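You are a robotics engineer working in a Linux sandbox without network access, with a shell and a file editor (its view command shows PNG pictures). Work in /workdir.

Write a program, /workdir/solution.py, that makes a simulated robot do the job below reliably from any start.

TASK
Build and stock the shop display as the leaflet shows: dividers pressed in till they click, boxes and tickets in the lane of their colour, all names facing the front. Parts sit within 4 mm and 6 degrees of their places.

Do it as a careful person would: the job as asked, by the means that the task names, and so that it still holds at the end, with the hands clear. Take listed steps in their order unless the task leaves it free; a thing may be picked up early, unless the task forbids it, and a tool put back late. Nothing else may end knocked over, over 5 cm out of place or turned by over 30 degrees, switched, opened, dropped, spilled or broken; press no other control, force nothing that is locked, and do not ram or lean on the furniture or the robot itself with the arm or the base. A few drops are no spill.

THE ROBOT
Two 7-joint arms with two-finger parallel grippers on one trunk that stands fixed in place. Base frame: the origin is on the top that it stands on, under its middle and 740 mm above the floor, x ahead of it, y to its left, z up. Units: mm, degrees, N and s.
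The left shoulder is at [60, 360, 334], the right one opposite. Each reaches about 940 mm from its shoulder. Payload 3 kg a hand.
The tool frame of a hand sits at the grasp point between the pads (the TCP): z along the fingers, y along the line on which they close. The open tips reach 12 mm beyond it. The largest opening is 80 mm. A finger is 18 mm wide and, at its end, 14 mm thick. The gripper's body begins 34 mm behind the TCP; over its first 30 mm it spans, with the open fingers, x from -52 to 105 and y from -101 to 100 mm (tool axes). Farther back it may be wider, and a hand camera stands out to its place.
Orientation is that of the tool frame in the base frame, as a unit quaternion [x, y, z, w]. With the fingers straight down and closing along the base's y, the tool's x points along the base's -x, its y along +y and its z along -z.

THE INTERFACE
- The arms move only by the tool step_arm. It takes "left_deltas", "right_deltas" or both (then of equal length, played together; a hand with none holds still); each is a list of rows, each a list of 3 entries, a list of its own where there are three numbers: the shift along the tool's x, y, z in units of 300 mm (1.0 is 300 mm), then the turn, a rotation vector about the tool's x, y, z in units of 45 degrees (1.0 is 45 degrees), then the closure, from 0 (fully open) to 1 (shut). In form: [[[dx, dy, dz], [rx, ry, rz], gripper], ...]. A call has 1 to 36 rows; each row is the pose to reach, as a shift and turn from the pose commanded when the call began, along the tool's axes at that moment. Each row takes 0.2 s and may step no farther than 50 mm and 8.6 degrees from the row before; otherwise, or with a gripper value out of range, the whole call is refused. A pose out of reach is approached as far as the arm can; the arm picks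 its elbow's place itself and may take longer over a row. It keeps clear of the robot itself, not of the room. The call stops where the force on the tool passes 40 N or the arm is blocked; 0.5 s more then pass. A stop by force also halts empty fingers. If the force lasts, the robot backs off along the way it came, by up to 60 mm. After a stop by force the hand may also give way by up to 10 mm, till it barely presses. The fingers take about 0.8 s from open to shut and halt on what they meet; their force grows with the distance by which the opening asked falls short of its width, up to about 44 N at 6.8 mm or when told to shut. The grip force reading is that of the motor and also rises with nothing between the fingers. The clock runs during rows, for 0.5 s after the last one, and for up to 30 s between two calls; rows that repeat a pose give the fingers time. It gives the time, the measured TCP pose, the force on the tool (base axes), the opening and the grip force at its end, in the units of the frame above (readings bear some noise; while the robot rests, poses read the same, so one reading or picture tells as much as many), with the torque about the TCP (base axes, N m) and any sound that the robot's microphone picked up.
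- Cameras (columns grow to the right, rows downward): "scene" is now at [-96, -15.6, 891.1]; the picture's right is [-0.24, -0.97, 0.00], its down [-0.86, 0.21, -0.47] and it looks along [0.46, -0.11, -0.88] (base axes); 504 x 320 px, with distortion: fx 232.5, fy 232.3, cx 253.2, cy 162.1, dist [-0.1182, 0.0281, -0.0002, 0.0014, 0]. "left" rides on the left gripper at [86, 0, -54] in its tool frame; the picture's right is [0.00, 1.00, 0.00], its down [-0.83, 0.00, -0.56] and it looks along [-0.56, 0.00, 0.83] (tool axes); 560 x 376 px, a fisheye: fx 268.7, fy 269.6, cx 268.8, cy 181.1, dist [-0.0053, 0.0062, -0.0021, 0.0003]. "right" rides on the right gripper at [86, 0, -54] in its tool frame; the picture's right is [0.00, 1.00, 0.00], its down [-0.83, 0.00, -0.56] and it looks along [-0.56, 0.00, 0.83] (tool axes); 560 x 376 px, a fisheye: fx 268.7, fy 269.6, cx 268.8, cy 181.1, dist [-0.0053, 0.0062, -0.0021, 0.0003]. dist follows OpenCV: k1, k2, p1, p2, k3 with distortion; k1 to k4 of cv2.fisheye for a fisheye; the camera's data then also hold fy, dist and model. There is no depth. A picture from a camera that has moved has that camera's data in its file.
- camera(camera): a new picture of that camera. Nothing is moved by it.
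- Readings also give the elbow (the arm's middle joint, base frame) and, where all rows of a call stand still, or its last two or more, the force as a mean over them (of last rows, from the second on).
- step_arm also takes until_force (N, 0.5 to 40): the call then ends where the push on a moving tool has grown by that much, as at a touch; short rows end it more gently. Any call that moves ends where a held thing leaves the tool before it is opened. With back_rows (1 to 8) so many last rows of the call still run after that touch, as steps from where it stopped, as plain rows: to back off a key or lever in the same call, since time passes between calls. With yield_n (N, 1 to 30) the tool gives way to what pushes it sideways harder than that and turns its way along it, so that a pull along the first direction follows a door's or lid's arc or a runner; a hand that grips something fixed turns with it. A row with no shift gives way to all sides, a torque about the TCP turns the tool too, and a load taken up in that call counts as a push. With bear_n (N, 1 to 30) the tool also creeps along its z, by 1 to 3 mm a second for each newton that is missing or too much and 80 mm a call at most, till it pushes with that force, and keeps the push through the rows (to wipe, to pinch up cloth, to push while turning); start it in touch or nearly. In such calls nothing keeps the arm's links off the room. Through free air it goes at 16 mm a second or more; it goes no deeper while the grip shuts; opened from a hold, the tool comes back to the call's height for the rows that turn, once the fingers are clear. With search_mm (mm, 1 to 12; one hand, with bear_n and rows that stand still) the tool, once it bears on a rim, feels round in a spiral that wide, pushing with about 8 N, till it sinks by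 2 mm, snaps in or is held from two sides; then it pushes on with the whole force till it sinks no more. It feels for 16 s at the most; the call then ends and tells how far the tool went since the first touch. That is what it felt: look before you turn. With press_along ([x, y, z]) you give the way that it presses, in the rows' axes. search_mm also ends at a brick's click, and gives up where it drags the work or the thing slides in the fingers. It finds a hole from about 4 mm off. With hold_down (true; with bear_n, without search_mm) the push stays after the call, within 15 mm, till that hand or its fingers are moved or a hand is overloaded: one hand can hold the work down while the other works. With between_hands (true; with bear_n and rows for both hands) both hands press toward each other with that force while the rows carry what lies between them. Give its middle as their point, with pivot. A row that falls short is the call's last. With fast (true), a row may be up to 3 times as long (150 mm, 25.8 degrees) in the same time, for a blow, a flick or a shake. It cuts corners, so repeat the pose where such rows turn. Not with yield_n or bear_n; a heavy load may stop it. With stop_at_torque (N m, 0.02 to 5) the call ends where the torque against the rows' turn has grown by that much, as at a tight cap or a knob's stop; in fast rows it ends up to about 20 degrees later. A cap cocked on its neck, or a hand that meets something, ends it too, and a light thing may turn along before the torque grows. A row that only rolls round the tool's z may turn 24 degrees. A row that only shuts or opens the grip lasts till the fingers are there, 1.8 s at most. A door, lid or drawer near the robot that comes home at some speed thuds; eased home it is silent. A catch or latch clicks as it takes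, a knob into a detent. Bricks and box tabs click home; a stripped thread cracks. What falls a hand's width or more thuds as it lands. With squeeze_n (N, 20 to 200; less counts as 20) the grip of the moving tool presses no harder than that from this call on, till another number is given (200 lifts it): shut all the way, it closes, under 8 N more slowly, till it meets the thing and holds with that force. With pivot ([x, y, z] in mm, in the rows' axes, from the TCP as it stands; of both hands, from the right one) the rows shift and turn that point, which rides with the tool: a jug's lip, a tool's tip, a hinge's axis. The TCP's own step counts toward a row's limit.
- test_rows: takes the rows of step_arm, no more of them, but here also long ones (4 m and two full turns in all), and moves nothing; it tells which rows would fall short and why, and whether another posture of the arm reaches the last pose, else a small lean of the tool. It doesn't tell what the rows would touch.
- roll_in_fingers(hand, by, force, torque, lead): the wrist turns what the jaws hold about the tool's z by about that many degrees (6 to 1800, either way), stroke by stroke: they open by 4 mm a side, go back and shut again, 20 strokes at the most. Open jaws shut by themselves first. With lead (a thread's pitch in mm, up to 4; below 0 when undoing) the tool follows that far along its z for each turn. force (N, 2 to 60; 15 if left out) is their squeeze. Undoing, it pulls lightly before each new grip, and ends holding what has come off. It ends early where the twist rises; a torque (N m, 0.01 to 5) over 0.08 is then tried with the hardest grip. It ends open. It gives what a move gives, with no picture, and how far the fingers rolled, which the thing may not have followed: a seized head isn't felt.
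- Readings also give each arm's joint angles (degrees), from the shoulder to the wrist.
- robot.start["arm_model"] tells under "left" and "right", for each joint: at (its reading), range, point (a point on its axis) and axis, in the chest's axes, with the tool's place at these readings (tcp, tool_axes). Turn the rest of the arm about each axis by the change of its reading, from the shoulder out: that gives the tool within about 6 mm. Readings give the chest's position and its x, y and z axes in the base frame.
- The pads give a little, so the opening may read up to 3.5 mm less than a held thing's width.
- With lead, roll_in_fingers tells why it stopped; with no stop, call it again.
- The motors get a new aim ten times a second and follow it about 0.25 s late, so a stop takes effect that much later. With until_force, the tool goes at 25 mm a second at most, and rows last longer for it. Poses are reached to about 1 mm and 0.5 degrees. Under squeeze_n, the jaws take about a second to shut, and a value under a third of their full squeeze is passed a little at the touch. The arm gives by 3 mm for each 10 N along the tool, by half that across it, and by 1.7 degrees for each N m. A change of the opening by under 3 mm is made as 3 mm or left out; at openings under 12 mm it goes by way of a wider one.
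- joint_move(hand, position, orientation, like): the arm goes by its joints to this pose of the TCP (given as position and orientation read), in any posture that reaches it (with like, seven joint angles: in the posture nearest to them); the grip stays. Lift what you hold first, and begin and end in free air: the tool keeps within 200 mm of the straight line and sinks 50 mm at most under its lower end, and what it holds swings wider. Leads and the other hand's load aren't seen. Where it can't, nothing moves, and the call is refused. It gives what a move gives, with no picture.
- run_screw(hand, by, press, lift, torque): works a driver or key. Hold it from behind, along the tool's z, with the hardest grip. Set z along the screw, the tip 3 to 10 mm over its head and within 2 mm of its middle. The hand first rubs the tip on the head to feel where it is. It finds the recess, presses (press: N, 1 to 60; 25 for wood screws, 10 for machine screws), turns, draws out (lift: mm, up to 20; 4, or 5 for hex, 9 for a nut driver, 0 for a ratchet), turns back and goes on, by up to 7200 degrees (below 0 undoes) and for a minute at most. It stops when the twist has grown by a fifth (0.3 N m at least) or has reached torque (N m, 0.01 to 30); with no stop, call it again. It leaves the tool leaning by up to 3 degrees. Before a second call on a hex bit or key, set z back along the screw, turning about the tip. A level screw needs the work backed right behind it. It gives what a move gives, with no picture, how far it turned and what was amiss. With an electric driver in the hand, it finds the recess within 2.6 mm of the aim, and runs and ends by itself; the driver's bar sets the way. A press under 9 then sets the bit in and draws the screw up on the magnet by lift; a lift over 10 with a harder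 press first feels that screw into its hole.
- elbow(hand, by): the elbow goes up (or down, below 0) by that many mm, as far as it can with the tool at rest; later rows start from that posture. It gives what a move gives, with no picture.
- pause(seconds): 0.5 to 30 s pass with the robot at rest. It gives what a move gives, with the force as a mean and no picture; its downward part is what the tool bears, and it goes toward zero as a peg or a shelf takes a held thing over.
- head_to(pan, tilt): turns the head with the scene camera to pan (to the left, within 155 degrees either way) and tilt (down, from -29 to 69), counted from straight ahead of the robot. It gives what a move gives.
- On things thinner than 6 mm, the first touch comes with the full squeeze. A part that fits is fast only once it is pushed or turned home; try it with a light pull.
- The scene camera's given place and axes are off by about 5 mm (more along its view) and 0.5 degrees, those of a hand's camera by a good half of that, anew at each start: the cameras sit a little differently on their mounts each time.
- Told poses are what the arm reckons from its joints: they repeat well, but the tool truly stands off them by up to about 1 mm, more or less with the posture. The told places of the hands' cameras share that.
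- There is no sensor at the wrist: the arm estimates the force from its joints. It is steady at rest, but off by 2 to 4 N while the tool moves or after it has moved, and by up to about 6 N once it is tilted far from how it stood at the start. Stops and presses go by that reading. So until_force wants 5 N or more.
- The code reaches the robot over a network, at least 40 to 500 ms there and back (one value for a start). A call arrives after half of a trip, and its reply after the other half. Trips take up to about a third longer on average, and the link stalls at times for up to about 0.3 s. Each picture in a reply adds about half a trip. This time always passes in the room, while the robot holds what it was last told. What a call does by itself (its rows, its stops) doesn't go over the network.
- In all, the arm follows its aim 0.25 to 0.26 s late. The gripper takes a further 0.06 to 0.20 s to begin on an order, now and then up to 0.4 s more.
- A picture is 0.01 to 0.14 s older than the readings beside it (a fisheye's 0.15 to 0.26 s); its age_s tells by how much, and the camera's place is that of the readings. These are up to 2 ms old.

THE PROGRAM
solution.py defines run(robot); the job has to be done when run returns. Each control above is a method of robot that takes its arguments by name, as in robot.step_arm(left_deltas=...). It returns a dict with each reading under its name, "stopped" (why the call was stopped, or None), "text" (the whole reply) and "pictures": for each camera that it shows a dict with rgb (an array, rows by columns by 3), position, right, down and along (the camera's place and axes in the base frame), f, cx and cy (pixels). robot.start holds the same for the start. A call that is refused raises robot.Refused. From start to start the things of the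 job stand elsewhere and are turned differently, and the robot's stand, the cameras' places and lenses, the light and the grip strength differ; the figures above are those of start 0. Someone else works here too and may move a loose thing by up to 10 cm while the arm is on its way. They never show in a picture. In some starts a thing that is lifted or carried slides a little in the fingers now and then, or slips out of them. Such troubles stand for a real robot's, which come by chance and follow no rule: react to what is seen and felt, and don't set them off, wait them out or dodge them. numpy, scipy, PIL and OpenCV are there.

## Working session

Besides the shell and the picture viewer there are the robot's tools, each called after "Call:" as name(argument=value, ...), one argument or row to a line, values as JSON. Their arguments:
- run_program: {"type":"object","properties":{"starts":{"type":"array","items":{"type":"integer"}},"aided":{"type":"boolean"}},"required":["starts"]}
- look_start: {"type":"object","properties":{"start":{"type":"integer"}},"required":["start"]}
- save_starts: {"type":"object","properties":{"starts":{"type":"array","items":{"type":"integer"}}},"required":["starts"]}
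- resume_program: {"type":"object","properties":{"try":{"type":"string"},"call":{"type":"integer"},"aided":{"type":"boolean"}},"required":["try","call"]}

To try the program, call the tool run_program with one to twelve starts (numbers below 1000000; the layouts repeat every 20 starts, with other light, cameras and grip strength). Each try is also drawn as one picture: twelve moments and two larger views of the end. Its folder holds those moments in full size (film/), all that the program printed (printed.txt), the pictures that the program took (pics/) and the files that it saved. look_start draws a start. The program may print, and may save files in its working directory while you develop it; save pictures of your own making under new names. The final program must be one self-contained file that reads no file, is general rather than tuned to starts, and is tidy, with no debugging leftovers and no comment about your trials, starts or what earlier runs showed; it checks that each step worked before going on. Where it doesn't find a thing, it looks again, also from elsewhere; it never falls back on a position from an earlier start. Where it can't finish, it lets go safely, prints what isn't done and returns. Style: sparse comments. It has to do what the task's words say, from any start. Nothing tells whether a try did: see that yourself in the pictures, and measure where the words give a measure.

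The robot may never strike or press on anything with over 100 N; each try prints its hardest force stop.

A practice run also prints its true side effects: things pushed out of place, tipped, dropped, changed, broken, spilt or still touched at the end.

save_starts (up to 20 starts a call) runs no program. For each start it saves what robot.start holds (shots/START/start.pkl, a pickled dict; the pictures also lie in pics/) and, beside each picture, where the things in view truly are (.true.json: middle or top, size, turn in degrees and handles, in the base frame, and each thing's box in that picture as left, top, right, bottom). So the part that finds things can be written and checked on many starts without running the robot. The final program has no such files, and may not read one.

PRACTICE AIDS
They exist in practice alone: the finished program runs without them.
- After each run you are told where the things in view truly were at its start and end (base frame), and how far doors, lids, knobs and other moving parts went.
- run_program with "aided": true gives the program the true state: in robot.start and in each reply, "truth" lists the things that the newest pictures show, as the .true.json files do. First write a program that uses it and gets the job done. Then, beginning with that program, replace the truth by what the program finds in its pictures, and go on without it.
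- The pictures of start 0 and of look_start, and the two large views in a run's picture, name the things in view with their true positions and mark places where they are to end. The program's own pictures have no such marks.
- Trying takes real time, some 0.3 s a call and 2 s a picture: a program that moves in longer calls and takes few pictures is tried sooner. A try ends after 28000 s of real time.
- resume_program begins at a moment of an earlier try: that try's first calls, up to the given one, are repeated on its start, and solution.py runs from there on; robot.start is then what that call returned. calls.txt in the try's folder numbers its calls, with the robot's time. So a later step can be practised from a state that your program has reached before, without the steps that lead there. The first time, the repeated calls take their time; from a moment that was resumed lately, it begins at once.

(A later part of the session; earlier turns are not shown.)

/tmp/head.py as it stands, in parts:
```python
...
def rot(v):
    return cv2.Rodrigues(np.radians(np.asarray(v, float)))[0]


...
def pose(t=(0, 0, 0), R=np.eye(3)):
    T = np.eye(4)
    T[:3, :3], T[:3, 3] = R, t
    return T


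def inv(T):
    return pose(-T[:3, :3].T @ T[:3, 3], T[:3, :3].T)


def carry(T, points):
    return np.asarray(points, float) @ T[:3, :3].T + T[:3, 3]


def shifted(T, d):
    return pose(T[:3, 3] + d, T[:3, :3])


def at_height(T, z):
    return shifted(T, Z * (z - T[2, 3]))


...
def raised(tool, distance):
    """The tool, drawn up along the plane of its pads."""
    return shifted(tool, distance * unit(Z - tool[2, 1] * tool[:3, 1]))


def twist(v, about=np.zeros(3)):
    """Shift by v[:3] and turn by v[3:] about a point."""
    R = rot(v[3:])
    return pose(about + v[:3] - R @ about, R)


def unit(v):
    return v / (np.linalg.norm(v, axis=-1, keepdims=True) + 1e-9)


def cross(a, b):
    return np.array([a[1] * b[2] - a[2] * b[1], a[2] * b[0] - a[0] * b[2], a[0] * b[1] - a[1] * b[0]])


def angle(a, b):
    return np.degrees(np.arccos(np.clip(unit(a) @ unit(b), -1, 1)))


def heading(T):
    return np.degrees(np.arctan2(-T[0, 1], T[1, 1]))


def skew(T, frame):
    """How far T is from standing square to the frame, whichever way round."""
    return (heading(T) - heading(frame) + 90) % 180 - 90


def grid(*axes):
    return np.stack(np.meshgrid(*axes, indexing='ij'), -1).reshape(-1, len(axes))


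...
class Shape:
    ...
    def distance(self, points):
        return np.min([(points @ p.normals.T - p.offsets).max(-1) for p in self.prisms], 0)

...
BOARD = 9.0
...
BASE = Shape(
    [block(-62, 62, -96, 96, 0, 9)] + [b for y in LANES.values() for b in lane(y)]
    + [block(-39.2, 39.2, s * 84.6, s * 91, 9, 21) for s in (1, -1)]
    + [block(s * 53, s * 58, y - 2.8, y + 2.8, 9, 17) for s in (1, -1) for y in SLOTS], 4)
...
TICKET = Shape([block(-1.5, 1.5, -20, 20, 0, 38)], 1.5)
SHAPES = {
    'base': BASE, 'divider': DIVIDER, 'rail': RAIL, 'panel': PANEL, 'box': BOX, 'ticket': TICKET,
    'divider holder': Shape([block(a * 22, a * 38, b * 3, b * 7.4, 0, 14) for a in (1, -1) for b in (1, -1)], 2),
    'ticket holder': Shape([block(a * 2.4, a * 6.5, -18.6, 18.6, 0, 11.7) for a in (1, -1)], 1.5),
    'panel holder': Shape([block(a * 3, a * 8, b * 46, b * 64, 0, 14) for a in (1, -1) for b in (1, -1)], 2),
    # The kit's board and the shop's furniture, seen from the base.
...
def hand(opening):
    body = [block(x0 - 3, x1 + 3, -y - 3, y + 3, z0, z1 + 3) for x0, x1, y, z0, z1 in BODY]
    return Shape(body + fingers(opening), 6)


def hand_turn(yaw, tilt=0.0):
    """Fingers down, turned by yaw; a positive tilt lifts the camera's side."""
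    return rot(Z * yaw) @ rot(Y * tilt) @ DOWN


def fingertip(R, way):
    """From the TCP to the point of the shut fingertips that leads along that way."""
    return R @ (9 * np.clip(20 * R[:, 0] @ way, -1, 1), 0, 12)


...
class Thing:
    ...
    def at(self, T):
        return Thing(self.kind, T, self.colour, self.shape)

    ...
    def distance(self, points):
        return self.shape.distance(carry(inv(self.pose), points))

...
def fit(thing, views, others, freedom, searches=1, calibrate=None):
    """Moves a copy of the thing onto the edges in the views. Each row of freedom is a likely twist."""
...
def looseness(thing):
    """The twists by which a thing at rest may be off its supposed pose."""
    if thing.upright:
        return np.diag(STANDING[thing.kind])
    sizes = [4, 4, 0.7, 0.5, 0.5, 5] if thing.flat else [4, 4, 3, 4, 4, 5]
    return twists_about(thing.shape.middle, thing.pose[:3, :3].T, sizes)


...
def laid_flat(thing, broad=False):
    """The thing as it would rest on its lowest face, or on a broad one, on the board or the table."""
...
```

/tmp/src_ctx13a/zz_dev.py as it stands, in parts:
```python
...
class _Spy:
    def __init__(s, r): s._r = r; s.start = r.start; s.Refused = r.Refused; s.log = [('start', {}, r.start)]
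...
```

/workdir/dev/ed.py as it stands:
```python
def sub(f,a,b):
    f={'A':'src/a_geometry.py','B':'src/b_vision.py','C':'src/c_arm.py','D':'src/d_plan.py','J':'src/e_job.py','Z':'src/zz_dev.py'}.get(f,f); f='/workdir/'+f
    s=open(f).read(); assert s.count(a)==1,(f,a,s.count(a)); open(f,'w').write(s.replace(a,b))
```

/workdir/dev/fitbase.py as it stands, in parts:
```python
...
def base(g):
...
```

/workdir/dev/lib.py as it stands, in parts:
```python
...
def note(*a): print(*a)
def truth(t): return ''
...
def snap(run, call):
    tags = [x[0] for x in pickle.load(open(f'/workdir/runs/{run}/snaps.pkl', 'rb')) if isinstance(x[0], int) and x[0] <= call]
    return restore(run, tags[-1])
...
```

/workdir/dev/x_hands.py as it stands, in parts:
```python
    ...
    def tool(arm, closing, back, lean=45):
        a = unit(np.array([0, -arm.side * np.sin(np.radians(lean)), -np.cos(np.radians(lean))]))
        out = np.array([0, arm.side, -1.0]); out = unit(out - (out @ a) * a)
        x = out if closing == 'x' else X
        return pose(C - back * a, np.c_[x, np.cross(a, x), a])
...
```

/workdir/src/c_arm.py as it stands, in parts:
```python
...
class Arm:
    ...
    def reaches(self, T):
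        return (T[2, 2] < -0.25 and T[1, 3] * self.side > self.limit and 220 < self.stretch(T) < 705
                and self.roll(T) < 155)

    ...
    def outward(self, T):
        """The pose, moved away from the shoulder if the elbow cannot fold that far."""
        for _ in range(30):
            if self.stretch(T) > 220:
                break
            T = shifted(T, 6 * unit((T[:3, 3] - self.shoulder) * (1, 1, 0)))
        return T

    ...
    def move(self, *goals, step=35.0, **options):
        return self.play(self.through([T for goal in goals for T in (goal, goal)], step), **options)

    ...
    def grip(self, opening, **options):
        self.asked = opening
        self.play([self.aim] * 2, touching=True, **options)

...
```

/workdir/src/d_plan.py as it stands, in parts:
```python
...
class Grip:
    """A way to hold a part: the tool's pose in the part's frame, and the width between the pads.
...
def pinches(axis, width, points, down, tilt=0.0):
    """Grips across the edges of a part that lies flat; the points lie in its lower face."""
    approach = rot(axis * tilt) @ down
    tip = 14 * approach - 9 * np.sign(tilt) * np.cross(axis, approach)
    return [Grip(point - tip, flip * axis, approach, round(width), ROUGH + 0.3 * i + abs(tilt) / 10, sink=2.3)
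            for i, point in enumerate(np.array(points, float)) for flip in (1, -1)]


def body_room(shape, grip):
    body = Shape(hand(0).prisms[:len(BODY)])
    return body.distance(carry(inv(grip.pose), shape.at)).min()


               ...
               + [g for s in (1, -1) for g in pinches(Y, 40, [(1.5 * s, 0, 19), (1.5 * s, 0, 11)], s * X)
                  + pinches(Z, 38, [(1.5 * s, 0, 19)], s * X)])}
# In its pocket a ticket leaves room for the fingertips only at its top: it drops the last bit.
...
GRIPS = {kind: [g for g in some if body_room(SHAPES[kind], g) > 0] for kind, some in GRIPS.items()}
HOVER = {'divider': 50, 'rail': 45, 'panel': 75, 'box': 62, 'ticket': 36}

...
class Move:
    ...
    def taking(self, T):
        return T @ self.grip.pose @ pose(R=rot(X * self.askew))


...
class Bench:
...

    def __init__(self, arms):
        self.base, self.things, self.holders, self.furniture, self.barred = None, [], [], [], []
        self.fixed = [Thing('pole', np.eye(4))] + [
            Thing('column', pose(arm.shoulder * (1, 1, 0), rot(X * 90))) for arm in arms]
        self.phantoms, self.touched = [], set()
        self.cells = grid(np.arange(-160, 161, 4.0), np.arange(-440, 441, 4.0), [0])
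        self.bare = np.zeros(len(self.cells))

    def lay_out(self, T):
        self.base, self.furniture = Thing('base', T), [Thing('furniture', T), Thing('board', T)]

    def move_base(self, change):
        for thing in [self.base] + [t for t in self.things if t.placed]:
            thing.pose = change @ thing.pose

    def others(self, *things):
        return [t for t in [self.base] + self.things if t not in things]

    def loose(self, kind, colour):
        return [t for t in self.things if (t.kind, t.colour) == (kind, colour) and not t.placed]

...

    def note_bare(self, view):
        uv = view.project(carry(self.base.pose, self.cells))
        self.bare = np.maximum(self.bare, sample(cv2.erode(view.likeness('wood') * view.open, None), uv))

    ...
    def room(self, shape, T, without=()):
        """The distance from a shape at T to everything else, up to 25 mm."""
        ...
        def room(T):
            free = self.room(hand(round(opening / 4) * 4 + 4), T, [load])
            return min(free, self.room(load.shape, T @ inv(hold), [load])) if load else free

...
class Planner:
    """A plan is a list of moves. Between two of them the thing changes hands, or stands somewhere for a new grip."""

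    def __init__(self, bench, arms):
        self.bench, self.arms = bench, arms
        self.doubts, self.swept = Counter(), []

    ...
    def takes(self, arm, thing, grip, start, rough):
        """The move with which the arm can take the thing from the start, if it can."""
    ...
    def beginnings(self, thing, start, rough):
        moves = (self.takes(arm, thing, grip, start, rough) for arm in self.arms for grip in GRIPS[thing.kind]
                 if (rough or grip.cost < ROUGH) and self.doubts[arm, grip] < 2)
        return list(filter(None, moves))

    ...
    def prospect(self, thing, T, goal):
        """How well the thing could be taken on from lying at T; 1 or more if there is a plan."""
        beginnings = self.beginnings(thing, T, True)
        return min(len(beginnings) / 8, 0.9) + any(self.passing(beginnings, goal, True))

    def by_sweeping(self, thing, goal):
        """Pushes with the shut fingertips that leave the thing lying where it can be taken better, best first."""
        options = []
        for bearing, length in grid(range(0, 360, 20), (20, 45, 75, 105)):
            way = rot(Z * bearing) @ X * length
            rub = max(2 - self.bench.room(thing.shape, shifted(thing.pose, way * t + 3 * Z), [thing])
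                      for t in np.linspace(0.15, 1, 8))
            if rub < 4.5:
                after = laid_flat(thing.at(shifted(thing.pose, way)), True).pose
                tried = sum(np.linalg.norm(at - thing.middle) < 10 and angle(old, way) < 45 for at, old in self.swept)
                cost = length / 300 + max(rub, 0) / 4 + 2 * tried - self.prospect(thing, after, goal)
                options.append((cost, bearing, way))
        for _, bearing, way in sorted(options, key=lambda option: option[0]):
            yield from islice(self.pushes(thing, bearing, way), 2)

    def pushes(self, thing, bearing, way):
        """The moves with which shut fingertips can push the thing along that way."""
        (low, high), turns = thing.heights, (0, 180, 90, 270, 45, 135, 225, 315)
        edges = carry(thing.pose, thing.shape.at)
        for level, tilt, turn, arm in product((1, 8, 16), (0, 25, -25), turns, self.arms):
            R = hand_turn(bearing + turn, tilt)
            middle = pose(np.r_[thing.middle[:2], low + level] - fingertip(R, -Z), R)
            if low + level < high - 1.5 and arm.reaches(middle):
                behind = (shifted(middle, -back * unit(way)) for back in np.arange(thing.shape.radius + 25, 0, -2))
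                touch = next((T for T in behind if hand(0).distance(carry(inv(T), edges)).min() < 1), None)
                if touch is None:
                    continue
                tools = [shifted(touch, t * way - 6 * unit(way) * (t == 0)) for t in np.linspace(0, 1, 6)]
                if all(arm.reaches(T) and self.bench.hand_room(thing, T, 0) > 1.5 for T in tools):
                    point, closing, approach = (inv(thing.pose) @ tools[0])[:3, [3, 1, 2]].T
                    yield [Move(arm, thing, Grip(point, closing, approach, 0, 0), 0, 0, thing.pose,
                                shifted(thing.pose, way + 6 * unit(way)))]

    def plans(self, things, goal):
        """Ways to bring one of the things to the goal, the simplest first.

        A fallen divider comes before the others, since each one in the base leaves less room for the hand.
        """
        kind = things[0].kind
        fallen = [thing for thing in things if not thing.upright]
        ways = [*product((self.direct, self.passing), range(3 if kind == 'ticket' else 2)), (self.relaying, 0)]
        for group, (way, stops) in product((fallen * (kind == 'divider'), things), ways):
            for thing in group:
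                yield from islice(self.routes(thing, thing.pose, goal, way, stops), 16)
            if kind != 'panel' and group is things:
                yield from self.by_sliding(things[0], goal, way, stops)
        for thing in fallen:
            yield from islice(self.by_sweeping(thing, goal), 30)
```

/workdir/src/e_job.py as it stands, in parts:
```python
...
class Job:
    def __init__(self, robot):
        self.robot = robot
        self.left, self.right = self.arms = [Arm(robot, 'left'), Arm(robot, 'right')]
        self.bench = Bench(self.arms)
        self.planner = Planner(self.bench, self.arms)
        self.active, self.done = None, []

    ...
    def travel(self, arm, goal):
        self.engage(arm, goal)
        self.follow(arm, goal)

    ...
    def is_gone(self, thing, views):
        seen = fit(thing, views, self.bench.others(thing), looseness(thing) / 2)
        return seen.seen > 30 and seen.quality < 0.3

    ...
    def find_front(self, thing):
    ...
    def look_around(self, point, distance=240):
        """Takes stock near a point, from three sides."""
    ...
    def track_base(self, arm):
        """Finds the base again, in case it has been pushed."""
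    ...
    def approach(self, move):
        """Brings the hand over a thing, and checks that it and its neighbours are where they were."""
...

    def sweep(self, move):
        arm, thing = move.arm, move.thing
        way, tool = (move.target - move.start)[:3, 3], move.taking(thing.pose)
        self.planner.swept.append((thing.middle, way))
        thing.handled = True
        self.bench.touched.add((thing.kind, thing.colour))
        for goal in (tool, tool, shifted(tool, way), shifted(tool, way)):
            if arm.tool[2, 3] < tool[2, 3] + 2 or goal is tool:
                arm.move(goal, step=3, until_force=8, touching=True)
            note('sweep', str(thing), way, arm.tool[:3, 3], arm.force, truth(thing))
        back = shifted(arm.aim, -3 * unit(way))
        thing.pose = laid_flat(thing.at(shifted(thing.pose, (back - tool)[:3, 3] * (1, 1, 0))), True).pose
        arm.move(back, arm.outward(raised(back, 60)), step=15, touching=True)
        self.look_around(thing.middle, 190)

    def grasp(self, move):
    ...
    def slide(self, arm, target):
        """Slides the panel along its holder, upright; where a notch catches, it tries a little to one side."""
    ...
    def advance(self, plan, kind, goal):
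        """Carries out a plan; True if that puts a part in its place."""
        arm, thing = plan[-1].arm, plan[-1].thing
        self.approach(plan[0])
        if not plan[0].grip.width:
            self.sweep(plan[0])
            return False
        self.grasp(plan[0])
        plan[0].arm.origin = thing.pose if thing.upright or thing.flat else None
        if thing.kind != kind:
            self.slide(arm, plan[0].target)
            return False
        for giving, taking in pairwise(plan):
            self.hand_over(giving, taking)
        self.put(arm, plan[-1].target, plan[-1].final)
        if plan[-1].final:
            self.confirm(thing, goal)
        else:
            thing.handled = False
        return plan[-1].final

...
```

View /tmp/sheet.png

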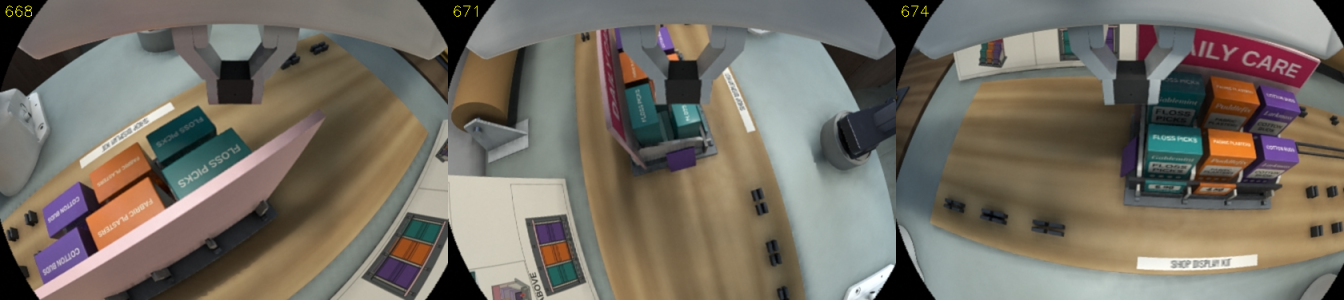

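```bash
cd /workdir && cat > /tmp/e1.py <<'P'
import sys; sys.path.insert(0,'/workdir/dev')
from ed import sub
sub('J','''            self.slide(arm, plan[0].target)
            return False
''','''            self.slide(arm, plan[0].target)
            self.find_front(thing)
            return False
''')
sub('J','''            if ((thing.middle > lo) & (thing.middle < hi))[:2].all() and self.is_gone(thing, views):
                note('gone', str(thing))
                bench.things.remove(thing)
''','''            if ((thing.middle > lo) & (thing.middle < hi))[:2].all():
                seen = fit(thing, views, bench.others(thing), looseness(thing) / 2)
                if seen.absent:
                    note('gone', str(thing))
                    bench.things.remove(thing)
                elif seen.seen > 100 and seen.quality > 0.65 and np.linalg.norm(seen.middle - thing.middle) > 4:
                    note('shifted', str(thing), seen.middle - thing.middle, seen.quality, truth(thing), truth(seen))
                    thing.pose = seen.pose
''')
sub('J','''        seen = fit(thing, views, self.bench.others(thing), looseness(thing) / 2)
        return seen.seen > 30 and seen.quality < 0.3
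''','''        return fit(thing, views, self.bench.others(thing), looseness(thing) / 2).absent
''')
sub('B','''    @property
    def heights(self):
''','''    @property
    def absent(self):
        return self.seen > 30 and self.quality < 0.3

    @property
    def heights(self):
''')
P
python /tmp/e1.py
cat > dev/lean.py <<'P'
import sys; sys.path.insert(0,'/workdir/dev')
from lib import *
def leaning(job, kind, colour, ups, ds, alongs):
    """poses of a plate that leans on the base"""
    b=job.bench; S=SHAPES[kind]; out=[]
    for side,(edge,half) in {0:(62,96),90:(96,62),180:(62,96),270:(96,62)}.items():
        for R0,d,al in product(ups,ds,alongs):
            # R0 turns the part so that its thin axis is x
            pts=S.at@R0.T; foot=np.array([pts[:,0].min(),(pts[:,1].min()+pts[:,1].max())/2,pts[:,2].min()])
            F=b.base.pose@pose(R=rot(Z*side))@pose((edge+d,al*half,0))
            for a in np.arange(0,88,1.5):
                T=F@pose(R=rot(-Y*a))@pose(-foot,R0)
                if b.room(S,shifted(T,Z*1.0),[])<0.3: break
            if 6<a<80: out.append(((side,d,al,a),T))
    return out
P
cat > /tmp/a3.py <<'P'
import sys; sys.path.insert(0,'/workdir/dev')
from lean import *
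job=snap('050_start247',617); b=job.bench
t=b.loose('ticket','purple')[0]; b.things.remove(t)
b.furniture=b.furniture[:1]
P=leaning(job,'ticket','purple',[np.eye(3)],(3,9,15,21,27),(-0.5,0.1))
b.furniture.append(Thing('board',b.base.pose))
P.append((('real',),t.pose))
print(len(P))
dense=[(z,tilt,back,Grip(np.array([0,0,z])+back*rot(Y*tilt)@Z,f*Y,rot(Y*tilt)@-Z,40,10)) for z in (3,8,14,20,26,32,36) for tilt in range(-150,151,15) for back in (9.5,) for f in (1,-1)]
dense=[d for d in dense if body_room(TICKET,d[3])>0]
res={}
for tag,T in P:
    th=Thing('ticket',T,'purple'); th.plain=1; b.things.append(th); t0=time.time()
    old=job.planner.beginnings(th,T,True)
    new=[(z,tilt,back) for z,tilt,back,g in dense if any(job.planner.takes(a,th,g,T,False) for a in job.arms)]
    print(tag,len(old),len(new),sorted(set(new))[:8] if not old else '',round(time.time()-t0))
    b.things.remove(th)
P
python /tmp/a3.py
```

```text
41
(0, 3, -0.5, np.float64(19.5)) 0 0 [] 6
(0, 3, 0.1, np.float64(19.5)) 0 0 [] 6
(0, 9, -0.5, np.float64(30.0)) 0 0 [] 6
(0, 9, 0.1, np.float64(30.0)) 0 0 [] 7
(0, 15, -0.5, np.float64(42.0)) 0 1 [(14, 75, 9.5)] 7
(0, 15, 0.1, np.float64(42.0)) 0 1 [(14, 75, 9.5)] 7
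(0, 21, -0.5, np.float64(54.0)) 2 0  7
(0, 21, 0.1, np.float64(54.0)) 2 1  7
(0, 27, -0.5, np.float64(63.0)) 4 1  6
(0, 27, 0.1, np.float64(63.0)) 4 1  7
(90, 3, -0.5, np.float64(12.0)) 0 0 [] 4
(90, 3, 0.1, np.float64(19.5)) 0 0 [] 4
(90, 9, -0.5, np.float64(22.5)) 0 1 [(36, 90, 9.5)] 4
(90, 9, 0.1, np.float64(34.5)) 0 0 [] 4
(90, 15, -0.5, np.float64(31.5)) 0 0 [] 4
(90, 15, 0.1, np.float64(45.0)) 0 1 [(14, 75, 9.5)] 6
(90, 21, -0.5, np.float64(43.5)) 0 0 [] 5
(90, 21, 0.1, np.float64(52.5)) 0 0 [] 4
(90, 27, -0.5, np.float64(57.0)) 0 0 [] 4
(90, 27, 0.1, np.float64(58.5)) 1 4  4
(180, 3, -0.5, np.float64(19.5)) 0 0 [] 5
(180, 3, 0.1, np.float64(19.5)) 0 0 [] 5
(180, 9, -0.5, np.float64(30.0)) 0 0 [] 7
(180, 9, 0.1, np.float64(30.0)) 0 0 [] 6
(180, 15, -0.5, np.float64(42.0)) 0 1 [(14, 75, 9.5)] 6
(180, 15, 0.1, np.float64(42.0)) 2 3  7
(180, 21, -0.5, np.float64(54.0)) 0 0 [] 7
(180, 21, 0.1, np.float64(54.0)) 2 2  6
(180, 27, -0.5, np.float64(63.0)) 0 0 [] 6
(180, 27, 0.1, np.float64(63.0)) 1 2  5
(270, 3, -0.5, np.float64(12.0)) 0 1 [(36, 75, 9.5)] 1
(270, 3, 0.1, np.float64(19.5)) 0 0 [] 1
(270, 9, -0.5, np.float64(22.5)) 0 0 [] 1
(270, 9, 0.1, np.float64(34.5)) 0 0 [] 2
(270, 15, -0.5, np.float64(31.5)) 0 0 [] 1
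(270, 15, 0.1, np.float64(45.0)) 0 0 [] 3
(270, 21, -0.5, np.float64(43.5)) 0 0 [] 2
(270, 21, 0.1, np.float64(52.5)) 0 0 [] 2
(270, 27, -0.5, np.float64(57.0)) 0 0 [] 1
(270, 27, 0.1, np.float64(58.5)) 0 2 [(20, 105, 9.5), (26, 105, 9.5)] 2
('real',) 0 0 [] 5
```

```bash
cd /workdir && cat > /tmp/e2.py <<'P'
import sys; sys.path.insert(0,'/workdir/dev')
from ed import sub
sub('D','''        for bearing, length in grid(range(0, 360, 20), (20, 45, 75, 105)):''','''        for bearing, length in grid(np.arange(0, 360, 22.5) + heading(self.bench.base.pose), (20, 45, 75, 105)):''')
sub('D','''        for _, bearing, way in sorted(options, key=lambda option: option[0]):
            yield from islice(self.pushes(thing, bearing, way), 2)

    def pushes(self, thing, bearing, way):
        """The moves with which shut fingertips can push the thing along that way."""
        (low, high), turns = thing.heights, (0, 180, 90, 270, 45, 135, 225, 315)
        edges = carry(thing.pose, thing.shape.at)
        for level, tilt, turn, arm in product((1, 8, 16), (0, 25, -25), turns, self.arms):
            R = hand_turn(bearing + turn, tilt)
            middle = pose(np.r_[thing.middle[:2], low + level] - fingertip(R, -Z), R)
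            if low + level < high - 1.5 and arm.reaches(middle):
                behind = (shifted(middle, -back * unit(way)) for back in np.arange(thing.shape.radius + 25, 0, -2))
                touch = next((T for T in behind if hand(0).distance(carry(inv(T), edges)).min() < 1), None)
                if touch is None:
                    continue
''','''        options.sort(key=lambda option: option[0])
        for sides, (_, bearing, way) in product(([0], [6, -6, 10, -10, 14, -14, 18, -18]), options):
            yield from islice(self.pushes(thing, bearing, way, sides), 2)

    def pushes(self, thing, bearing, way, sides):
        """The moves with which shut fingertips can push the thing along that way, so far beside its middle."""
        (low, high), turns = thing.heights, (0, 180, 90, 270, 45, 135, 225, 315)
        edges = carry(thing.pose, thing.shape.at)
        for side, level, tilt, turn, arm in product(sides, (1, 8, 16), (0, 25, -25), turns, self.arms):
            R, point = hand_turn(bearing + turn, tilt), thing.middle + side * cross(Z, unit(way))
            middle = pose(np.r_[point[:2], low + level] - fingertip(R, -Z), R)
            if low + level < high - 1.5 and arm.reaches(middle) and self.bench.room(hand(0), middle, [thing]) > 1.5:
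                behind = [shifted(middle, -back * unit(way)) for back in np.arange(thing.shape.radius + 25, 0, -2)]
                gaps = np.array([hand(0).distance(carry(inv(T), edges)).min() for T in behind])
                if gaps.min() > -2:
                    continue
                touch = behind[np.argmax(gaps < 1)]
''')
P
python /tmp/e2.py
cat > /tmp/a3.py <<'P'
import sys; sys.path.insert(0,'/workdir/dev')
from lean import *
job=snap('050_start247',617); b=job.bench
t=b.loose('ticket','purple')[0]; b.things.remove(t)
b.furniture=b.furniture[:1]
P=leaning(job,'ticket','purple',[np.eye(3)],(3,9,15,24),(0.1,))
b.furniture.append(Thing('board',b.base.pose))
P.insert(0,(('real',),t.pose))
goal=b.base.pose@pose((-45.7,-54,13))
for tag,T in P:
    th=Thing('ticket',T,'purple'); th.plain=1; b.things.append(th); t0=time.time()
    m=next(job.planner.by_sweeping(th,goal),None)
    if m: m=m[0]; tool=m.taking(T)
    print(tag,m and (m.arm.name,(m.target-m.start)[:3,3].round(),(tool[:3,3]+12*tool[:3,2]-th.middle).round(),tool[:3,2].round(2)),round(time.time()-t0),flush=True)
    b.things.remove(th)
P
timeout 570 python /tmp/a3.py
```

```text
('real',) None 339
```

```bash
cd /workdir && cp /tmp/src_ctx13a/d_plan.py /tmp/d_old.py 2>/dev/null; cat > /tmp/e3.py <<'P'
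import sys; sys.path.insert(0,'/workdir/dev')
from ed import sub
sub('D','''        options.sort(key=lambda option: option[0])
        for sides, (_, bearing, way) in product(([0], [6, -6, 10, -10, 14, -14, 18, -18]), options):
            yield from islice(self.pushes(thing, bearing, way, sides), 2)

    def pushes(self, thing, bearing, way, sides):
        """The moves with which shut fingertips can push the thing along that way, so far beside its middle."""
        (low, high), turns = thing.heights, (0, 180, 90, 270, 45, 135, 225, 315)
        edges = carry(thing.pose, thing.shape.at)
        for side, level, tilt, turn, arm in product(sides, (1, 8, 16), (0, 25, -25), turns, self.arms):
            R, point = hand_turn(bearing + turn, tilt), thing.middle + side * cross(Z, unit(way))
            middle = pose(np.r_[point[:2], low + level] - fingertip(R, -Z), R)
            if low + level < high - 1.5 and arm.reaches(middle) and self.bench.room(hand(0), middle, [thing]) > 1.5:
                behind = [shifted(middle, -back * unit(way)) for back in np.arange(thing.shape.radius + 25, 0, -2)]
                gaps = np.array([hand(0).distance(carry(inv(T), edges)).min() for T in behind])
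                if gaps.min() > -2:
                    continue
                touch = behind[np.argmax(gaps < 1)]
''','''        for _, bearing, way in sorted(options, key=lambda option: option[0]):
            yield from islice(self.pushes(thing, bearing, way), 2)

    def pushes(self, thing, bearing, way):
        """The moves with which shut fingertips can push the thing along that way."""
        (low, high), turns = thing.heights, (0, 180, 90, 270, 45, 135, 225, 315)
        edges = carry(thing.pose, thing.shape.at)
        for level, tilt, turn, arm in product((1, 8, 16), (0, 25, -25), turns, self.arms):
            R = hand_turn(bearing + turn, tilt)
            middle = pose(np.r_[thing.middle[:2], low + level] - fingertip(R, -Z), R)
            if low + level < high - 1.5 and arm.reaches(middle):
                behind = (shifted(middle, -back * unit(way)) for back in np.arange(thing.shape.radius + 25, 0, -2))
                touch = next((T for T in behind if hand(0).distance(carry(inv(T), edges)).min() < 1), None)
                if touch is None:
                    continue
''')
P
python /tmp/e3.py
cat > /tmp/a3.py <<'P'
import sys; sys.path.insert(0,'/workdir/dev')
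from lean import *
job=snap('050_start247',617); b=job.bench
t=b.loose('ticket','purple')[0]; b.things.remove(t)
b.furniture=b.furniture[:1]
P=leaning(job,'ticket','purple',[np.eye(3)],(3,9,15,21,27),(-0.5,0.1))
b.furniture.append(Thing('board',b.base.pose))
P.append((('real',),t.pose))
dense=[(z,tilt,g) for z in (6,12,18,24,30,35) for tilt in (15,30,45,60) for g in pinches(Y,40,[(-1.5,0,z)],-X,-tilt)]
print(dense[0][2].pose.round(2))
dense=[d for d in dense if body_room(TICKET,d[2])>0]
for tag,T in P:
    th=Thing('ticket',T,'purple'); th.plain=1; b.things.append(th); t0=time.time()
    old=job.planner.beginnings(th,T,True)
    new=[(z,tilt) for z,tilt,g in dense if any(job.planner.takes(a,th,g,T,False) for a in job.arms)]
    print(np.round(tag,1) if len(tag)>1 else tag,len(old),' '.join(f'{z}/{a}' for z,a in sorted(set(new))) if not old else '')
    b.things.remove(th)
P
timeout 570 python /tmp/a3.py
```

```text
[[-0.26  0.   -0.97 14.35]
 [ 0.    1.    0.    0.  ]
 [ 0.97  0.   -0.26  0.93]
 [ 0.    0.    0.    1.  ]]
[ 0.   3.  -0.5 19.5] 0 30/30 35/30
[ 0.   3.   0.1 19.5] 0 30/15 30/30 35/30
[ 0.   9.  -0.5 30. ] 0 12/30 18/30 24/30
[ 0.   9.   0.1 30. ] 0 12/30 18/30 24/30
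[ 0.  15.  -0.5 42. ] 0 6/30 12/15 18/15 24/15 30/15
[ 0.  15.   0.1 42. ] 0 6/30 12/15 18/15 24/15 30/15
[ 0.  21.  -0.5 54. ] 2 
[ 0.  21.   0.1 54. ] 2 
[ 0.  27.  -0.5 63. ] 4 
[ 0.  27.   0.1 63. ] 4 
[90.   3.  -0.5 12. ] 0 35/15
[90.   3.   0.1 19.5] 0 
[90.   9.  -0.5 22.5] 0 
[90.   9.   0.1 34.5] 0 12/30
[90.  15.  -0.5 31.5] 0 
[90.  15.   0.1 45. ] 0 18/15 24/15
[90.  21.  -0.5 43.5] 0 18/15
[90.  21.   0.1 52.5] 0 12/15 18/15
[90.  27.  -0.5 57. ] 0 
[90.  27.   0.1 58.5] 1 
[180.    3.   -0.5  19.5] 0 18/45 30/45 35/45
[180.    3.    0.1  19.5] 0 12/30 18/30 18/45 24/30 30/15 30/30 30/45 35/15 35/30 35/45
[180.    9.   -0.5  30. ] 0 18/30 24/30 30/30 35/30
[180.    9.    0.1  30. ] 0 18/15 18/30 24/15 24/30 30/15 30/30 35/15 35/30
[180.   15.   -0.5  42. ] 0 24/15 30/15 35/15
[180.   15.    0.1  42. ] 2 
[180.   21.   -0.5  54. ] 0 6/30
[180.   21.    0.1  54. ] 2 
[180.   27.   -0.5  63. ] 0 
[180.   27.    0.1  63. ] 1 
[270.    3.   -0.5  12. ] 0 
[270.    3.    0.1  19.5] 0 
[270.    9.   -0.5  22.5] 0 
[270.    9.    0.1  34.5] 0 
[270.   15.   -0.5  31.5] 0 
[270.   15.    0.1  45. ] 0 
[270.   21.   -0.5  43.5] 0 
[270.   21.    0.1  52.5] 0 
[270.   27.   -0.5  57. ] 0 
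[270.   27.    0.1  58.5] 0 
('real',) 0 
```

```bash
cd /workdir && cat > /tmp/e4.py <<'P'
import sys; sys.path.insert(0,'/workdir/dev')
from ed import sub
sub('D','''        for bearing, length in grid(np.arange(0, 360, 22.5) + heading(self.bench.base.pose), (20, 45, 75, 105)):
            way = rot(Z * bearing) @ X * length
''','''        for bearing, length in grid(np.arange(0, 360, 22.5), (20, 45, 75, 105)):
            way = rot(Z * bearing) @ self.bench.base.pose[:3, 0] * length
''')
sub('D','''                tried = sum(np.linalg.norm(at - thing.middle) < 10 and angle(old, way) < 45 for at, old in self.swept)
                cost = length / 300 + max(rub, 0) / 4 + 2 * tried - self.prospect(thing, after, goal)
                options.append((cost, bearing, way))
        for _, bearing, way in sorted(options, key=lambda option: option[0]):
            yield from islice(self.pushes(thing, bearing, way), 2)

    def pushes(self, thing, bearing, way):
        """The moves with which shut fingertips can push the thing along that way."""
        (low, high), turns = thing.heights, (0, 180, 90, 270, 45, 135, 225, 315)
        edges = carry(thing.pose, thing.shape.at)
        for level, tilt, turn, arm in product((1, 8, 16), (0, 25, -25), turns, self.arms):
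            R = hand_turn(bearing + turn, tilt)
            middle = pose(np.r_[thing.middle[:2], low + level] - fingertip(R, -Z), R)
            if low + level < high - 1.5 and arm.reaches(middle):
''','''                cost = length / 300 + max(rub, 0) / 4 + 2 * self.tried(thing, way) - self.prospect(thing, after, goal)
                options.append((cost, way))
        for _, way in sorted(options, key=lambda option: option[0]):
            yield from islice(self.pushes(thing, way, thing.middle, (1, 8, 16)), 2)

    def by_tripping(self, thing):
        """Pushes along the foot of a part that leans on something, so that it slides off."""
        face = thing.pose[:3, np.argmin(thing.shape.hi - thing.shape.lo)]
        out = unit(face * np.sign(face[2]) * (1, 1, 0))
        ways = sorted((45 * cross(Z, out), 45 * cross(out, Z)), key=lambda way: self.tried(thing, way))
        for way, offset in product(ways, np.arange(0, 50, 1.5)):
            yield from islice(self.pushes(thing, way, thing.middle + offset * out, [1]), 2)

    def tried(self, thing, way):
        return sum(np.linalg.norm(at - thing.middle) < 10 and angle(old, way) < 45 for at, old in self.swept)

    def pushes(self, thing, way, point, levels):
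        """The moves with which shut fingertips can push the thing along that way, passing through the point."""
        (low, high), turns = thing.heights, (0, 180, 90, 270, 45, 135, 225, 315)
        edges = carry(thing.pose, thing.shape.at)
        for level, tilt, turn, arm in product(levels, (0, 25, -25), turns, self.arms):
            R = hand_turn(np.degrees(np.arctan2(way[1], way[0])) + turn, tilt)
            middle = pose(np.r_[point[:2], low + level] - fingertip(R, -Z), R)
            if low + level < high - 1.5 and arm.reaches(middle):
''')
sub('D','''            yield from islice(self.by_sweeping(thing, goal), 30)
''','''            yield from islice(self.by_sweeping(thing, goal), 30)
            if not thing.flat:
                yield from islice(self.by_tripping(thing), 30)
''')
P
python /tmp/e4.py
cat > /tmp/a3.py <<'P'
import sys; sys.path.insert(0,'/workdir/dev')
from lean import *
job=snap('050_start247',617); b=job.bench
t=b.loose('ticket','purple')[0]; b.things.remove(t)
b.furniture=b.furniture[:1]
P=leaning(job,'ticket','purple',[np.eye(3)],(3,9,15,24),(0.1,))
b.furniture.append(Thing('board',b.base.pose))
P.insert(0,(('real',),t.pose))
goal=b.base.pose@pose((-45.7,-54,13))
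for tag,T in P:
    th=Thing('ticket',T,'purple'); th.plain=1; b.things.append(th); t0=time.time()
    m=next(job.planner.by_tripping(th),None)
    if m: m=m[0]; tool=m.taking(T); over=min(hand(0).distance(carry(inv(shifted(tool,(m.target-m.start)[:3,3]*k/10)),carry(T,TICKET.at))).min() for k in range(6))
    print(tag,m and (m.arm.name,(m.target-m.start)[:3,3].round(),(tool[:3,3]+12*tool[:3,2]-th.middle).round(),tool[:3,2].round(2),tool[:3,1].round(1),round(over,1)),round(time.time()-t0),flush=True)
    b.things.remove(th)
P
timeout 570 python /tmp/a3.py | sed 's/array//g; s/np.float64//g'
```

```text
('real',) None 19
(0, 3, 0.1, (19.5)) None 20
(0, 9, 0.1, (30.0)) ('left', ([-0., 51.,  0.]), ([ 11., -41., -12.]), ([-0.42, -0.  , -0.91]), ([ 0., -1., -0.]), (-1.8)) 5
(0, 15, 0.1, (42.0)) ('left', ([-0., 51.,  0.]), ([ 10., -41., -10.]), ([-0.42, -0.  , -0.91]), ([ 0., -1., -0.]), (-3.3)) 5
(0, 24, 0.1, (60.0)) ('left', ([ 0., 51.,  0.]), ([  4., -41.,  -6.]), ([-0.42,  0.  , -0.91]), ([-0., -1., -0.]), (-5.1)) 4
(90, 3, 0.1, (19.5)) None 21
(90, 9, 0.1, (34.5)) None 21
(90, 15, 0.1, (45.0)) ('left', ([51.,  0.,  0.]), ([-41.,  16., -10.]), ([ 0.  , -0.42, -0.91]), ([ 1.,  0., -0.]), (0.1)) 16
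(90, 24, 0.1, (55.5)) ('left', ([-51.,  -0.,   0.]), ([41., 17., -7.]), ([ 0.  , -0.42, -0.91]), ([ 1.,  0., -0.]), (0.8)) 7
(180, 3, 0.1, (19.5)) None 13
(180, 9, 0.1, (30.0)) None 13
(180, 15, 0.1, (42.0)) None 16
(180, 24, 0.1, (60.0)) None 17
(270, 3, 0.1, (19.5)) None 4
(270, 9, 0.1, (34.5)) None 4
(270, 15, 0.1, (45.0)) None 4
(270, 24, 0.1, (55.5)) None 4
```

```bash
cd /workdir && cat > /tmp/e5.py <<'P'
import sys; sys.path.insert(0,'/workdir/dev')
from ed import sub
sub('D','''    def by_tripping(self, thing):
        """Pushes along the foot of a part that leans on something, so that it slides off."""
        face = thing.pose[:3, np.argmin(thing.shape.hi - thing.shape.lo)]
        out = unit(face * np.sign(face[2]) * (1, 1, 0))
        ways = sorted((45 * cross(Z, out), 45 * cross(out, Z)), key=lambda way: self.tried(thing, way))
        for way, offset in product(ways, np.arange(0, 50, 1.5)):
            yield from islice(self.pushes(thing, way, thing.middle + offset * out, [1]), 2)

    def tried(self, thing, way):
        return sum(np.linalg.norm(at - thing.middle) < 10 and angle(old, way) < 45 for at, old in self.swept)

    def pushes(self, thing, way, point, levels):
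        """The moves with which shut fingertips can push the thing along that way, passing through the point."""
        (low, high), turns = thing.heights, (0, 180, 90, 270, 45, 135, 225, 315)
        edges = carry(thing.pose, thing.shape.at)
        for level, tilt, turn, arm in product(levels, (0, 25, -25), turns, self.arms):
            R = hand_turn(np.degrees(np.arctan2(way[1], way[0])) + turn, tilt)
            middle = pose(np.r_[point[:2], low + level] - fingertip(R, -Z), R)
''','''    def by_shoving(self, thing):
        """Pushes that take the base a little away from a part that leans on it."""
        bench, base = self.bench, self.bench.base
        edges = carry(inv(base.pose), carry(thing.pose, thing.shape.at))
        for axis in (X, -X, Y, -Y):
            way = -35 * base.pose[:3, :3] @ axis
            if (-8 < (edges @ axis).max() - BASE.hi @ np.abs(axis) < 70 and BASE.distance(edges).min() < 15
                    and np.linalg.norm(base.pose[:3, 3] + way - bench.origin[:3, 3]) < 42
                    and all(t.distance(carry(shifted(base.pose, way), BASE.at)).min() > 2
                            for t in bench.holders + bench.others(base, thing) if not t.placed)):
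                yield from islice(self.pushes(base, way), 6)

    def pushes(self, thing, way):
        """The moves with which shut fingertips can push the thing along that way."""
        (low, high), turns = thing.heights, (0, 180, 90, 270, 45, 135, 225, 315)
        edges = carry(thing.pose, thing.shape.at)
        for level, tilt, turn, arm in product((1, 8, 16), (0, 25, -25, 38), turns, self.arms):
            R = hand_turn(np.degrees(np.arctan2(way[1], way[0])) + turn, tilt)
            middle = pose(np.r_[thing.middle[:2], low + level] - fingertip(R, -Z), R)
''')
sub('D','''                cost = length / 300 + max(rub, 0) / 4 + 2 * self.tried(thing, way) - self.prospect(thing, after, goal)
''','''                tried = sum(np.linalg.norm(at - thing.middle) < 10 and angle(old, way) < 45 for at, old in self.swept)
                cost = length / 300 + max(rub, 0) / 4 + 2 * tried - self.prospect(thing, after, goal)
''')
sub('D','''self.pushes(thing, way, thing.middle, (1, 8, 16))''','''self.pushes(thing, way)''')
sub('D','''            if not thing.flat:
                yield from islice(self.by_tripping(thing), 30)
''','''            yield from self.by_shoving(thing)
''')
sub('D','''        self.base, self.furniture = Thing('base', T), [Thing('furniture', T), Thing('board', T)]
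''','''        self.base, self.origin, self.furniture = Thing('base', T), T, [Thing('furniture', T), Thing('board', T)]
''')
sub('D','''        self.base, self.things, self.holders, self.furniture, self.barred = None, [], [], [], []
''','''        self.base = self.origin = None
        self.things, self.holders, self.furniture, self.barred = [], [], [], []
''')
P
python /tmp/e5.py; grep -n "base.pose\|base.middle" src/[de]_*.py | cut -c1-170
```

```text
src/d_plan.py:140:        uv = view.project(carry(self.base.pose, self.cells))
src/d_plan.py:145:        kind, base = thing.kind + ' holder', self.base.pose
src/d_plan.py:195:        detours = [[pose((self.base.middle[0] + 40, y, 0), T[:3, :3]) for T, y in zip((start, goal), ys)]
src/d_plan.py:226:        places.sort(key=lambda T: np.linalg.norm(carry(self.base.pose, T[:3, 3]) - near))
src/d_plan.py:229:                T = self.base.pose @ T
src/d_plan.py:319:        middle = self.bench.base.middle[1]
src/d_plan.py:366:            way = rot(Z * bearing) @ self.bench.base.pose[:3, 0] * length
src/d_plan.py:380:        edges = carry(inv(base.pose), carry(thing.pose, thing.shape.at))
src/d_plan.py:382:            way = -35 * base.pose[:3, :3] @ axis
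src/d_plan.py:384:                    and np.linalg.norm(base.pose[:3, 3] + way - bench.origin[:3, 3]) < 42
src/d_plan.py:385:                    and all(t.distance(carry(shifted(base.pose, way), BASE.at)).min() > 2
src/e_job.py:128:            target = bench.base.pose[:3, 3] + 25 * Z
src/e_job.py:135:            note('calibrate', arm.name, base.pose[:3, 3], base.quality, arm.mount_error[:3, 3])
src/e_job.py:137:                arm.base = base.pose
src/e_job.py:138:                bench.lay_out(base.pose)
src/e_job.py:139:                ring = carry(base.pose, grid(np.arange(-90, 91, 10), [-125, -115, 115, 125], [0]))
src/e_job.py:177:        centre = self.bench.base.pose
src/e_job.py:184:        return self.left if point[1] > self.bench.base.middle[1] + 90 else self.right
src/e_job.py:224:        views = self.tour(arm, [(bench.base.middle, -arm.side * yaw, 60, 200) for yaw in (0, 90, 180)])
src/e_job.py:226:        note('track', base.pose[:3, 3] - arm.base[:3, 3], rotvec(base.pose @ inv(arm.base)), base.quality, base.seen)
src/e_job.py:228:            change = base.pose @ inv(arm.base)
src/e_job.py:235:        self.bench.barred = [Thing('unseen', self.bench.base.pose)]
src/e_job.py:247:                self.look_around(carry(self.bench.base.pose, (x, side * y, 0)), 220)
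src/e_job.py:252:            ticket = Thing('ticket', arm.base @ inv(self.bench.base.pose) @ goal, colour)
src/e_job.py:446:        note('base', base.pose[:3, 3] - arm.base[:3, 3], rotvec(base.pose), round(base.quality, 2), round(base.seen))
src/e_job.py:449:        return base.pose @ inv(bench.base.pose) @ target
src/e_job.py:563:        origin = twist(np.r_[1.5 * Z, rotvec(pose(R=self.bench.base.pose[:3, :3]) @ inv(start))], foot) @ arm.aim
src/e_job.py:622:            goal, plan, self.planner.doubts = self.bench.base.pose @ pose(place), [], doubts[step]
src/e_job.py:657:        views = self.tour(arm, [(bench.base.middle + 25 * Z, -arm.side * yaw, 60, 190) for yaw in (0, 90, 180)])
src/e_job.py:660:            goal = bench.base.pose @ pose(step[2])
```

```bash
cd /workdir && cat > /tmp/e6.py <<'P'
import sys; sys.path.insert(0,'/workdir/dev')
from ed import sub
sub('D','''        self.base = self.origin = None
''','''        self.base = self.frame = None
''')
sub('D','''        self.base, self.origin, self.furniture = Thing('base', T), T, [Thing('furniture', T), Thing('board', T)]
''','''        """The base stands in the middle of the board at first; that is the board's frame."""
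        self.base, self.frame, self.furniture = Thing('base', T), T, [Thing('furniture', T), Thing('board', T)]
''')
sub('D','carry(self.base.pose, self.cells)','carry(self.frame, self.cells)')
sub('D','''        kind, base = thing.kind + ' holder', self.base.pose
        if (kind in SHAPES and not thing.handled and thing.upright and thing.pose[2, 3] < BOARD + 4
                and abs(skew(thing.pose, base)) < 10):
            if thing.kind == 'ticket':
                thing.pose = twist(np.r_[0, 0, 0, -skew(thing.pose, base) * Z], thing.middle) @ thing.pose
            place = pose(at_height(thing.pose, BOARD)[:3, 3], base[:3, :3])
''','''        kind, turn = thing.kind + ' holder', skew(thing.pose, self.frame)
        if kind in SHAPES and not thing.handled and thing.upright and thing.pose[2, 3] < BOARD + 4 and abs(turn) < 10:
            if thing.kind == 'ticket':
                thing.pose = twist(np.r_[0, 0, 0, -turn * Z], thing.middle) @ thing.pose
            place = pose(at_height(thing.pose, BOARD)[:3, 3], self.frame[:3, :3])
''')
sub('D','carry(self.base.pose, T[:3, 3]) - near','carry(self.frame, T[:3, 3]) - near')
sub('D','T = self.base.pose @ T','T = self.frame @ T')
sub('D','self.bench.base.pose[:3, 0] * length','self.bench.frame[:3, 0] * length')
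sub('D','bench.origin[:3, 3]','bench.frame[:3, 3]')
sub('D','''        for thing in [self.base] + [t for t in self.things if t.placed]:
            thing.pose = change @ thing.pose
''','''        for thing in [self.base] + [t for t in self.things if t.placed]:
            thing.pose = change @ thing.pose
        for arm in self.arms:
            arm.base = change @ arm.base
''')
sub('D','''    def __init__(self, arms):
        self.base = self.frame = None
''','''    def __init__(self, arms):
        self.arms, self.base, self.frame = arms, None, None
''')
sub('D','''    def __init__(self, bench, arms):
        self.bench, self.arms = bench, arms
''','''    def __init__(self, bench):
        self.bench, self.arms = bench, bench.arms
''')
sub('J','Planner(self.bench, self.arms)','Planner(self.bench)')
sub('J','''            change = base.pose @ inv(arm.base)
            bench.move_base(change)
            for each in self.arms:
                each.base = change @ each.base
''','''            bench.move_base(base.pose @ inv(arm.base))
''')
sub('J','pose(R=self.bench.base.pose[:3, :3]) @ inv(start)','self.bench.frame @ inv(start)')
sub('J','carry(self.bench.base.pose, (x, side * y, 0))','carry(self.bench.frame, (x, side * y, 0))')
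sub('J','''    def sweep(self, move):
        arm, thing = move.arm, move.thing
        way, tool = (move.target - move.start)[:3, 3], move.taking(thing.pose)
        self.planner.swept.append((thing.middle, way))
        thing.handled = True
        self.bench.touched.add((thing.kind, thing.colour))
        for goal in (tool, tool, shifted(tool, way), shifted(tool, way)):
            if arm.tool[2, 3] < tool[2, 3] + 2 or goal is tool:
                arm.move(goal, step=3, until_force=8, touching=True)
            note('sweep', str(thing), way, arm.tool[:3, 3], arm.force, truth(thing))
        back = shifted(arm.aim, -3 * unit(way))
        thing.pose = laid_flat(thing.at(shifted(thing.pose, (back - tool)[:3, 3] * (1, 1, 0))), True).pose
        arm.move(back, arm.outward(raised(back, 60)), step=15, touching=True)
        self.look_around(thing.middle, 190)
''','''    def push(self, move, force):
        """Pushes a thing along with the shut fingertips, and tells about how far it went."""
        arm, way, tool = move.arm, (move.target - move.start)[:3, 3], move.taking(move.thing.pose)
        for goal in (tool, tool, shifted(tool, way), shifted(tool, way)):
            if arm.tool[2, 3] < tool[2, 3] + 2 or goal is tool:
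                arm.move(goal, step=3, until_force=8 if goal is tool else force, touching=True)
            note('sweep', str(move.thing), way, arm.tool[:3, 3], arm.force, truth(move.thing))
        went = unit(way) * max((arm.tool - tool)[:3, 3] @ unit(way) - RUN_UP, 0)
        back = shifted(arm.aim, -3 * unit(way))
        arm.move(back, arm.outward(raised(back, 60)), step=15, touching=True)
        return went

    def sweep(self, move):
        thing = move.thing
        self.approach(move)
        self.planner.swept.append((thing.middle, (move.target - move.start)[:3, 3]))
        thing.handled = True
        self.bench.touched.add((thing.kind, thing.colour))
        thing.pose = laid_flat(thing.at(shifted(thing.pose, self.push(move, 8))), True).pose
        self.look_around(thing.middle, 190)

    def shove(self, move):
        """Moves the base over, and finds it again, and the part that leant on it."""
        arm, bench = move.arm, self.bench
        leaning = [t for t in bench.things if not t.placed and not t.upright and bench.gap(t) < 15]
        arm.asked = 0
        self.travel(arm, arm.outward(raised(move.taking(move.start), 40)))
        bench.things = [t for t in bench.things if t not in leaning]
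        bench.move_base(pose(self.push(move, 14)))
        self.track_base(arm)
        self.look_around(leaning[0].middle, 190)
''')
sub('J','''        self.approach(plan[0])
        if not plan[0].grip.width:
            self.sweep(plan[0])
            return False
''','''        if not plan[0].grip.width:
            (self.shove if thing is self.bench.base else self.sweep)(plan[0])
            return False
        self.approach(plan[0])
''')
sub('D','''    def note_bare(self, view):''','''    def gap(self, thing):
        return self.base.distance(carry(thing.pose, thing.shape.at)).min()

    def note_bare(self, view):''')
sub('D','''        edges = carry(inv(base.pose), carry(thing.pose, thing.shape.at))
        for axis in (X, -X, Y, -Y):
            way = -35 * base.pose[:3, :3] @ axis
            if (-8 < (edges @ axis).max() - BASE.hi @ np.abs(axis) < 70 and BASE.distance(edges).min() < 15
                    and np.linalg.norm(base.pose[:3, 3] + way - bench.frame[:3, 3]) < 42
                    and all(t.distance(carry(shifted(base.pose, way), BASE.at)).min() > 2
                            for t in bench.holders + bench.others(base, thing) if not t.placed)):
                yield from islice(self.pushes(base, way), 6)
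''','''        edges = carry(inv(base.pose) @ thing.pose, thing.shape.at)
        foot = edges[edges[:, 2] < 4]
        for axis in (X, -X, Y, -Y) if len(foot) and bench.gap(thing) < 15 else ():
            after = base.pose @ pose(-36 * axis)
            if ((foot @ axis).min() > BASE.hi @ np.abs(axis) - 3 and np.linalg.norm((after - bench.frame)[:3, 3]) < 42
                    and all(t.distance(carry(after, BASE.at)).min() > 2
                            for t in bench.holders + bench.others(base, thing) if not t.placed)):
                yield from islice(self.pushes(base, (after - base.pose)[:3, 3]), 6)
''')
sub('D','''t * way - 6 * unit(way) * (t == 0)''','''t * way - RUN_UP * unit(way) * (t == 0)''')
sub('D','''way + 6 * unit(way)''','''way + RUN_UP * unit(way)''')
sub('D','''HOVER = {''','''RUN_UP = 6
HOVER = {''')
sub('D','''                  + pinches(Z, 38, [(1.5 * s, 0, 19)], s * X)])}''','''                  + pinches(Z, 38, [(1.5 * s, 0, 19)], s * X)])}''')
P
python /tmp/e6.py; sed -n '/^def _restore/,/^_install/p' src/zz_dev.py
cat > /tmp/a3.py <<'P'
import sys; sys.path.insert(0,'/workdir/dev')
from lean import *
job=snap('050_start247',617); b=job.bench; b.frame=b.base.pose
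t=b.loose('ticket','purple')[0]; b.things.remove(t)
b.furniture=b.furniture[:1]
P=leaning(job,'ticket','purple',[np.eye(3)],(9,),(0.1,))
b.furniture.append(Thing('board',b.base.pose))
P.insert(0,(('real',),t.pose))
goal=b.base.pose@pose((-45.7,-54,13))
for tag,T in P:
    th=Thing('ticket',T,'purple'); th.plain=1; b.things.append(th); t0=time.time()
    m=next(job.planner.by_shoving(th),None)
    if m: m=m[0]; tool=m.taking(m.start)
    print(tag,m and (m.arm.name,(m.target-m.start)[:3,3].round(),(tool[:3,3]+12*tool[:3,2]-b.base.pose[:3,3]).round(),tool[:3,2].round(2),tool[:3,1].round(1)),round(time.time()-t0),flush=True)
    b.things.remove(th)
P
timeout 570 python /tmp/a3.py | sed 's/array//g; s/np.float64//g'
```

```text
def _restore(job, s):
    s = _pickle.loads(s); b = job.bench
    def g(d):
        t = Thing(d['kind'], d['pose'], d['colour'], FRAMED_RAIL if d.get('framed') else None); vars(t).update(d); return t
    b.base = g(s['base']); b.bare = s['bare'].astype(float); b.touched = s.get('touched', set())
    for k in ('things', 'holders'): setattr(b, k, [g(d) for d in s[k]])
    b.furniture = [Thing('furniture', b.base.pose), Thing('board', b.base.pose)]
    for a, d in zip(job.arms, s['arms']): d.pop('home', 0); vars(a).update(d)
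    job.active = job.arms[s['active']]; job.done = s.get('done', [])
_install, _ready, _next, _play, _bring = Job.complete, Job.get_ready, Job.next_plan, Arm.play, Job.bring
('real',) None 3
(0, 9, 0.1, (30.0)) None 5
(90, 9, 0.1, (34.5)) None 2
(180, 9, 0.1, (30.0)) None 6
(270, 9, 0.1, (34.5)) None 2
```

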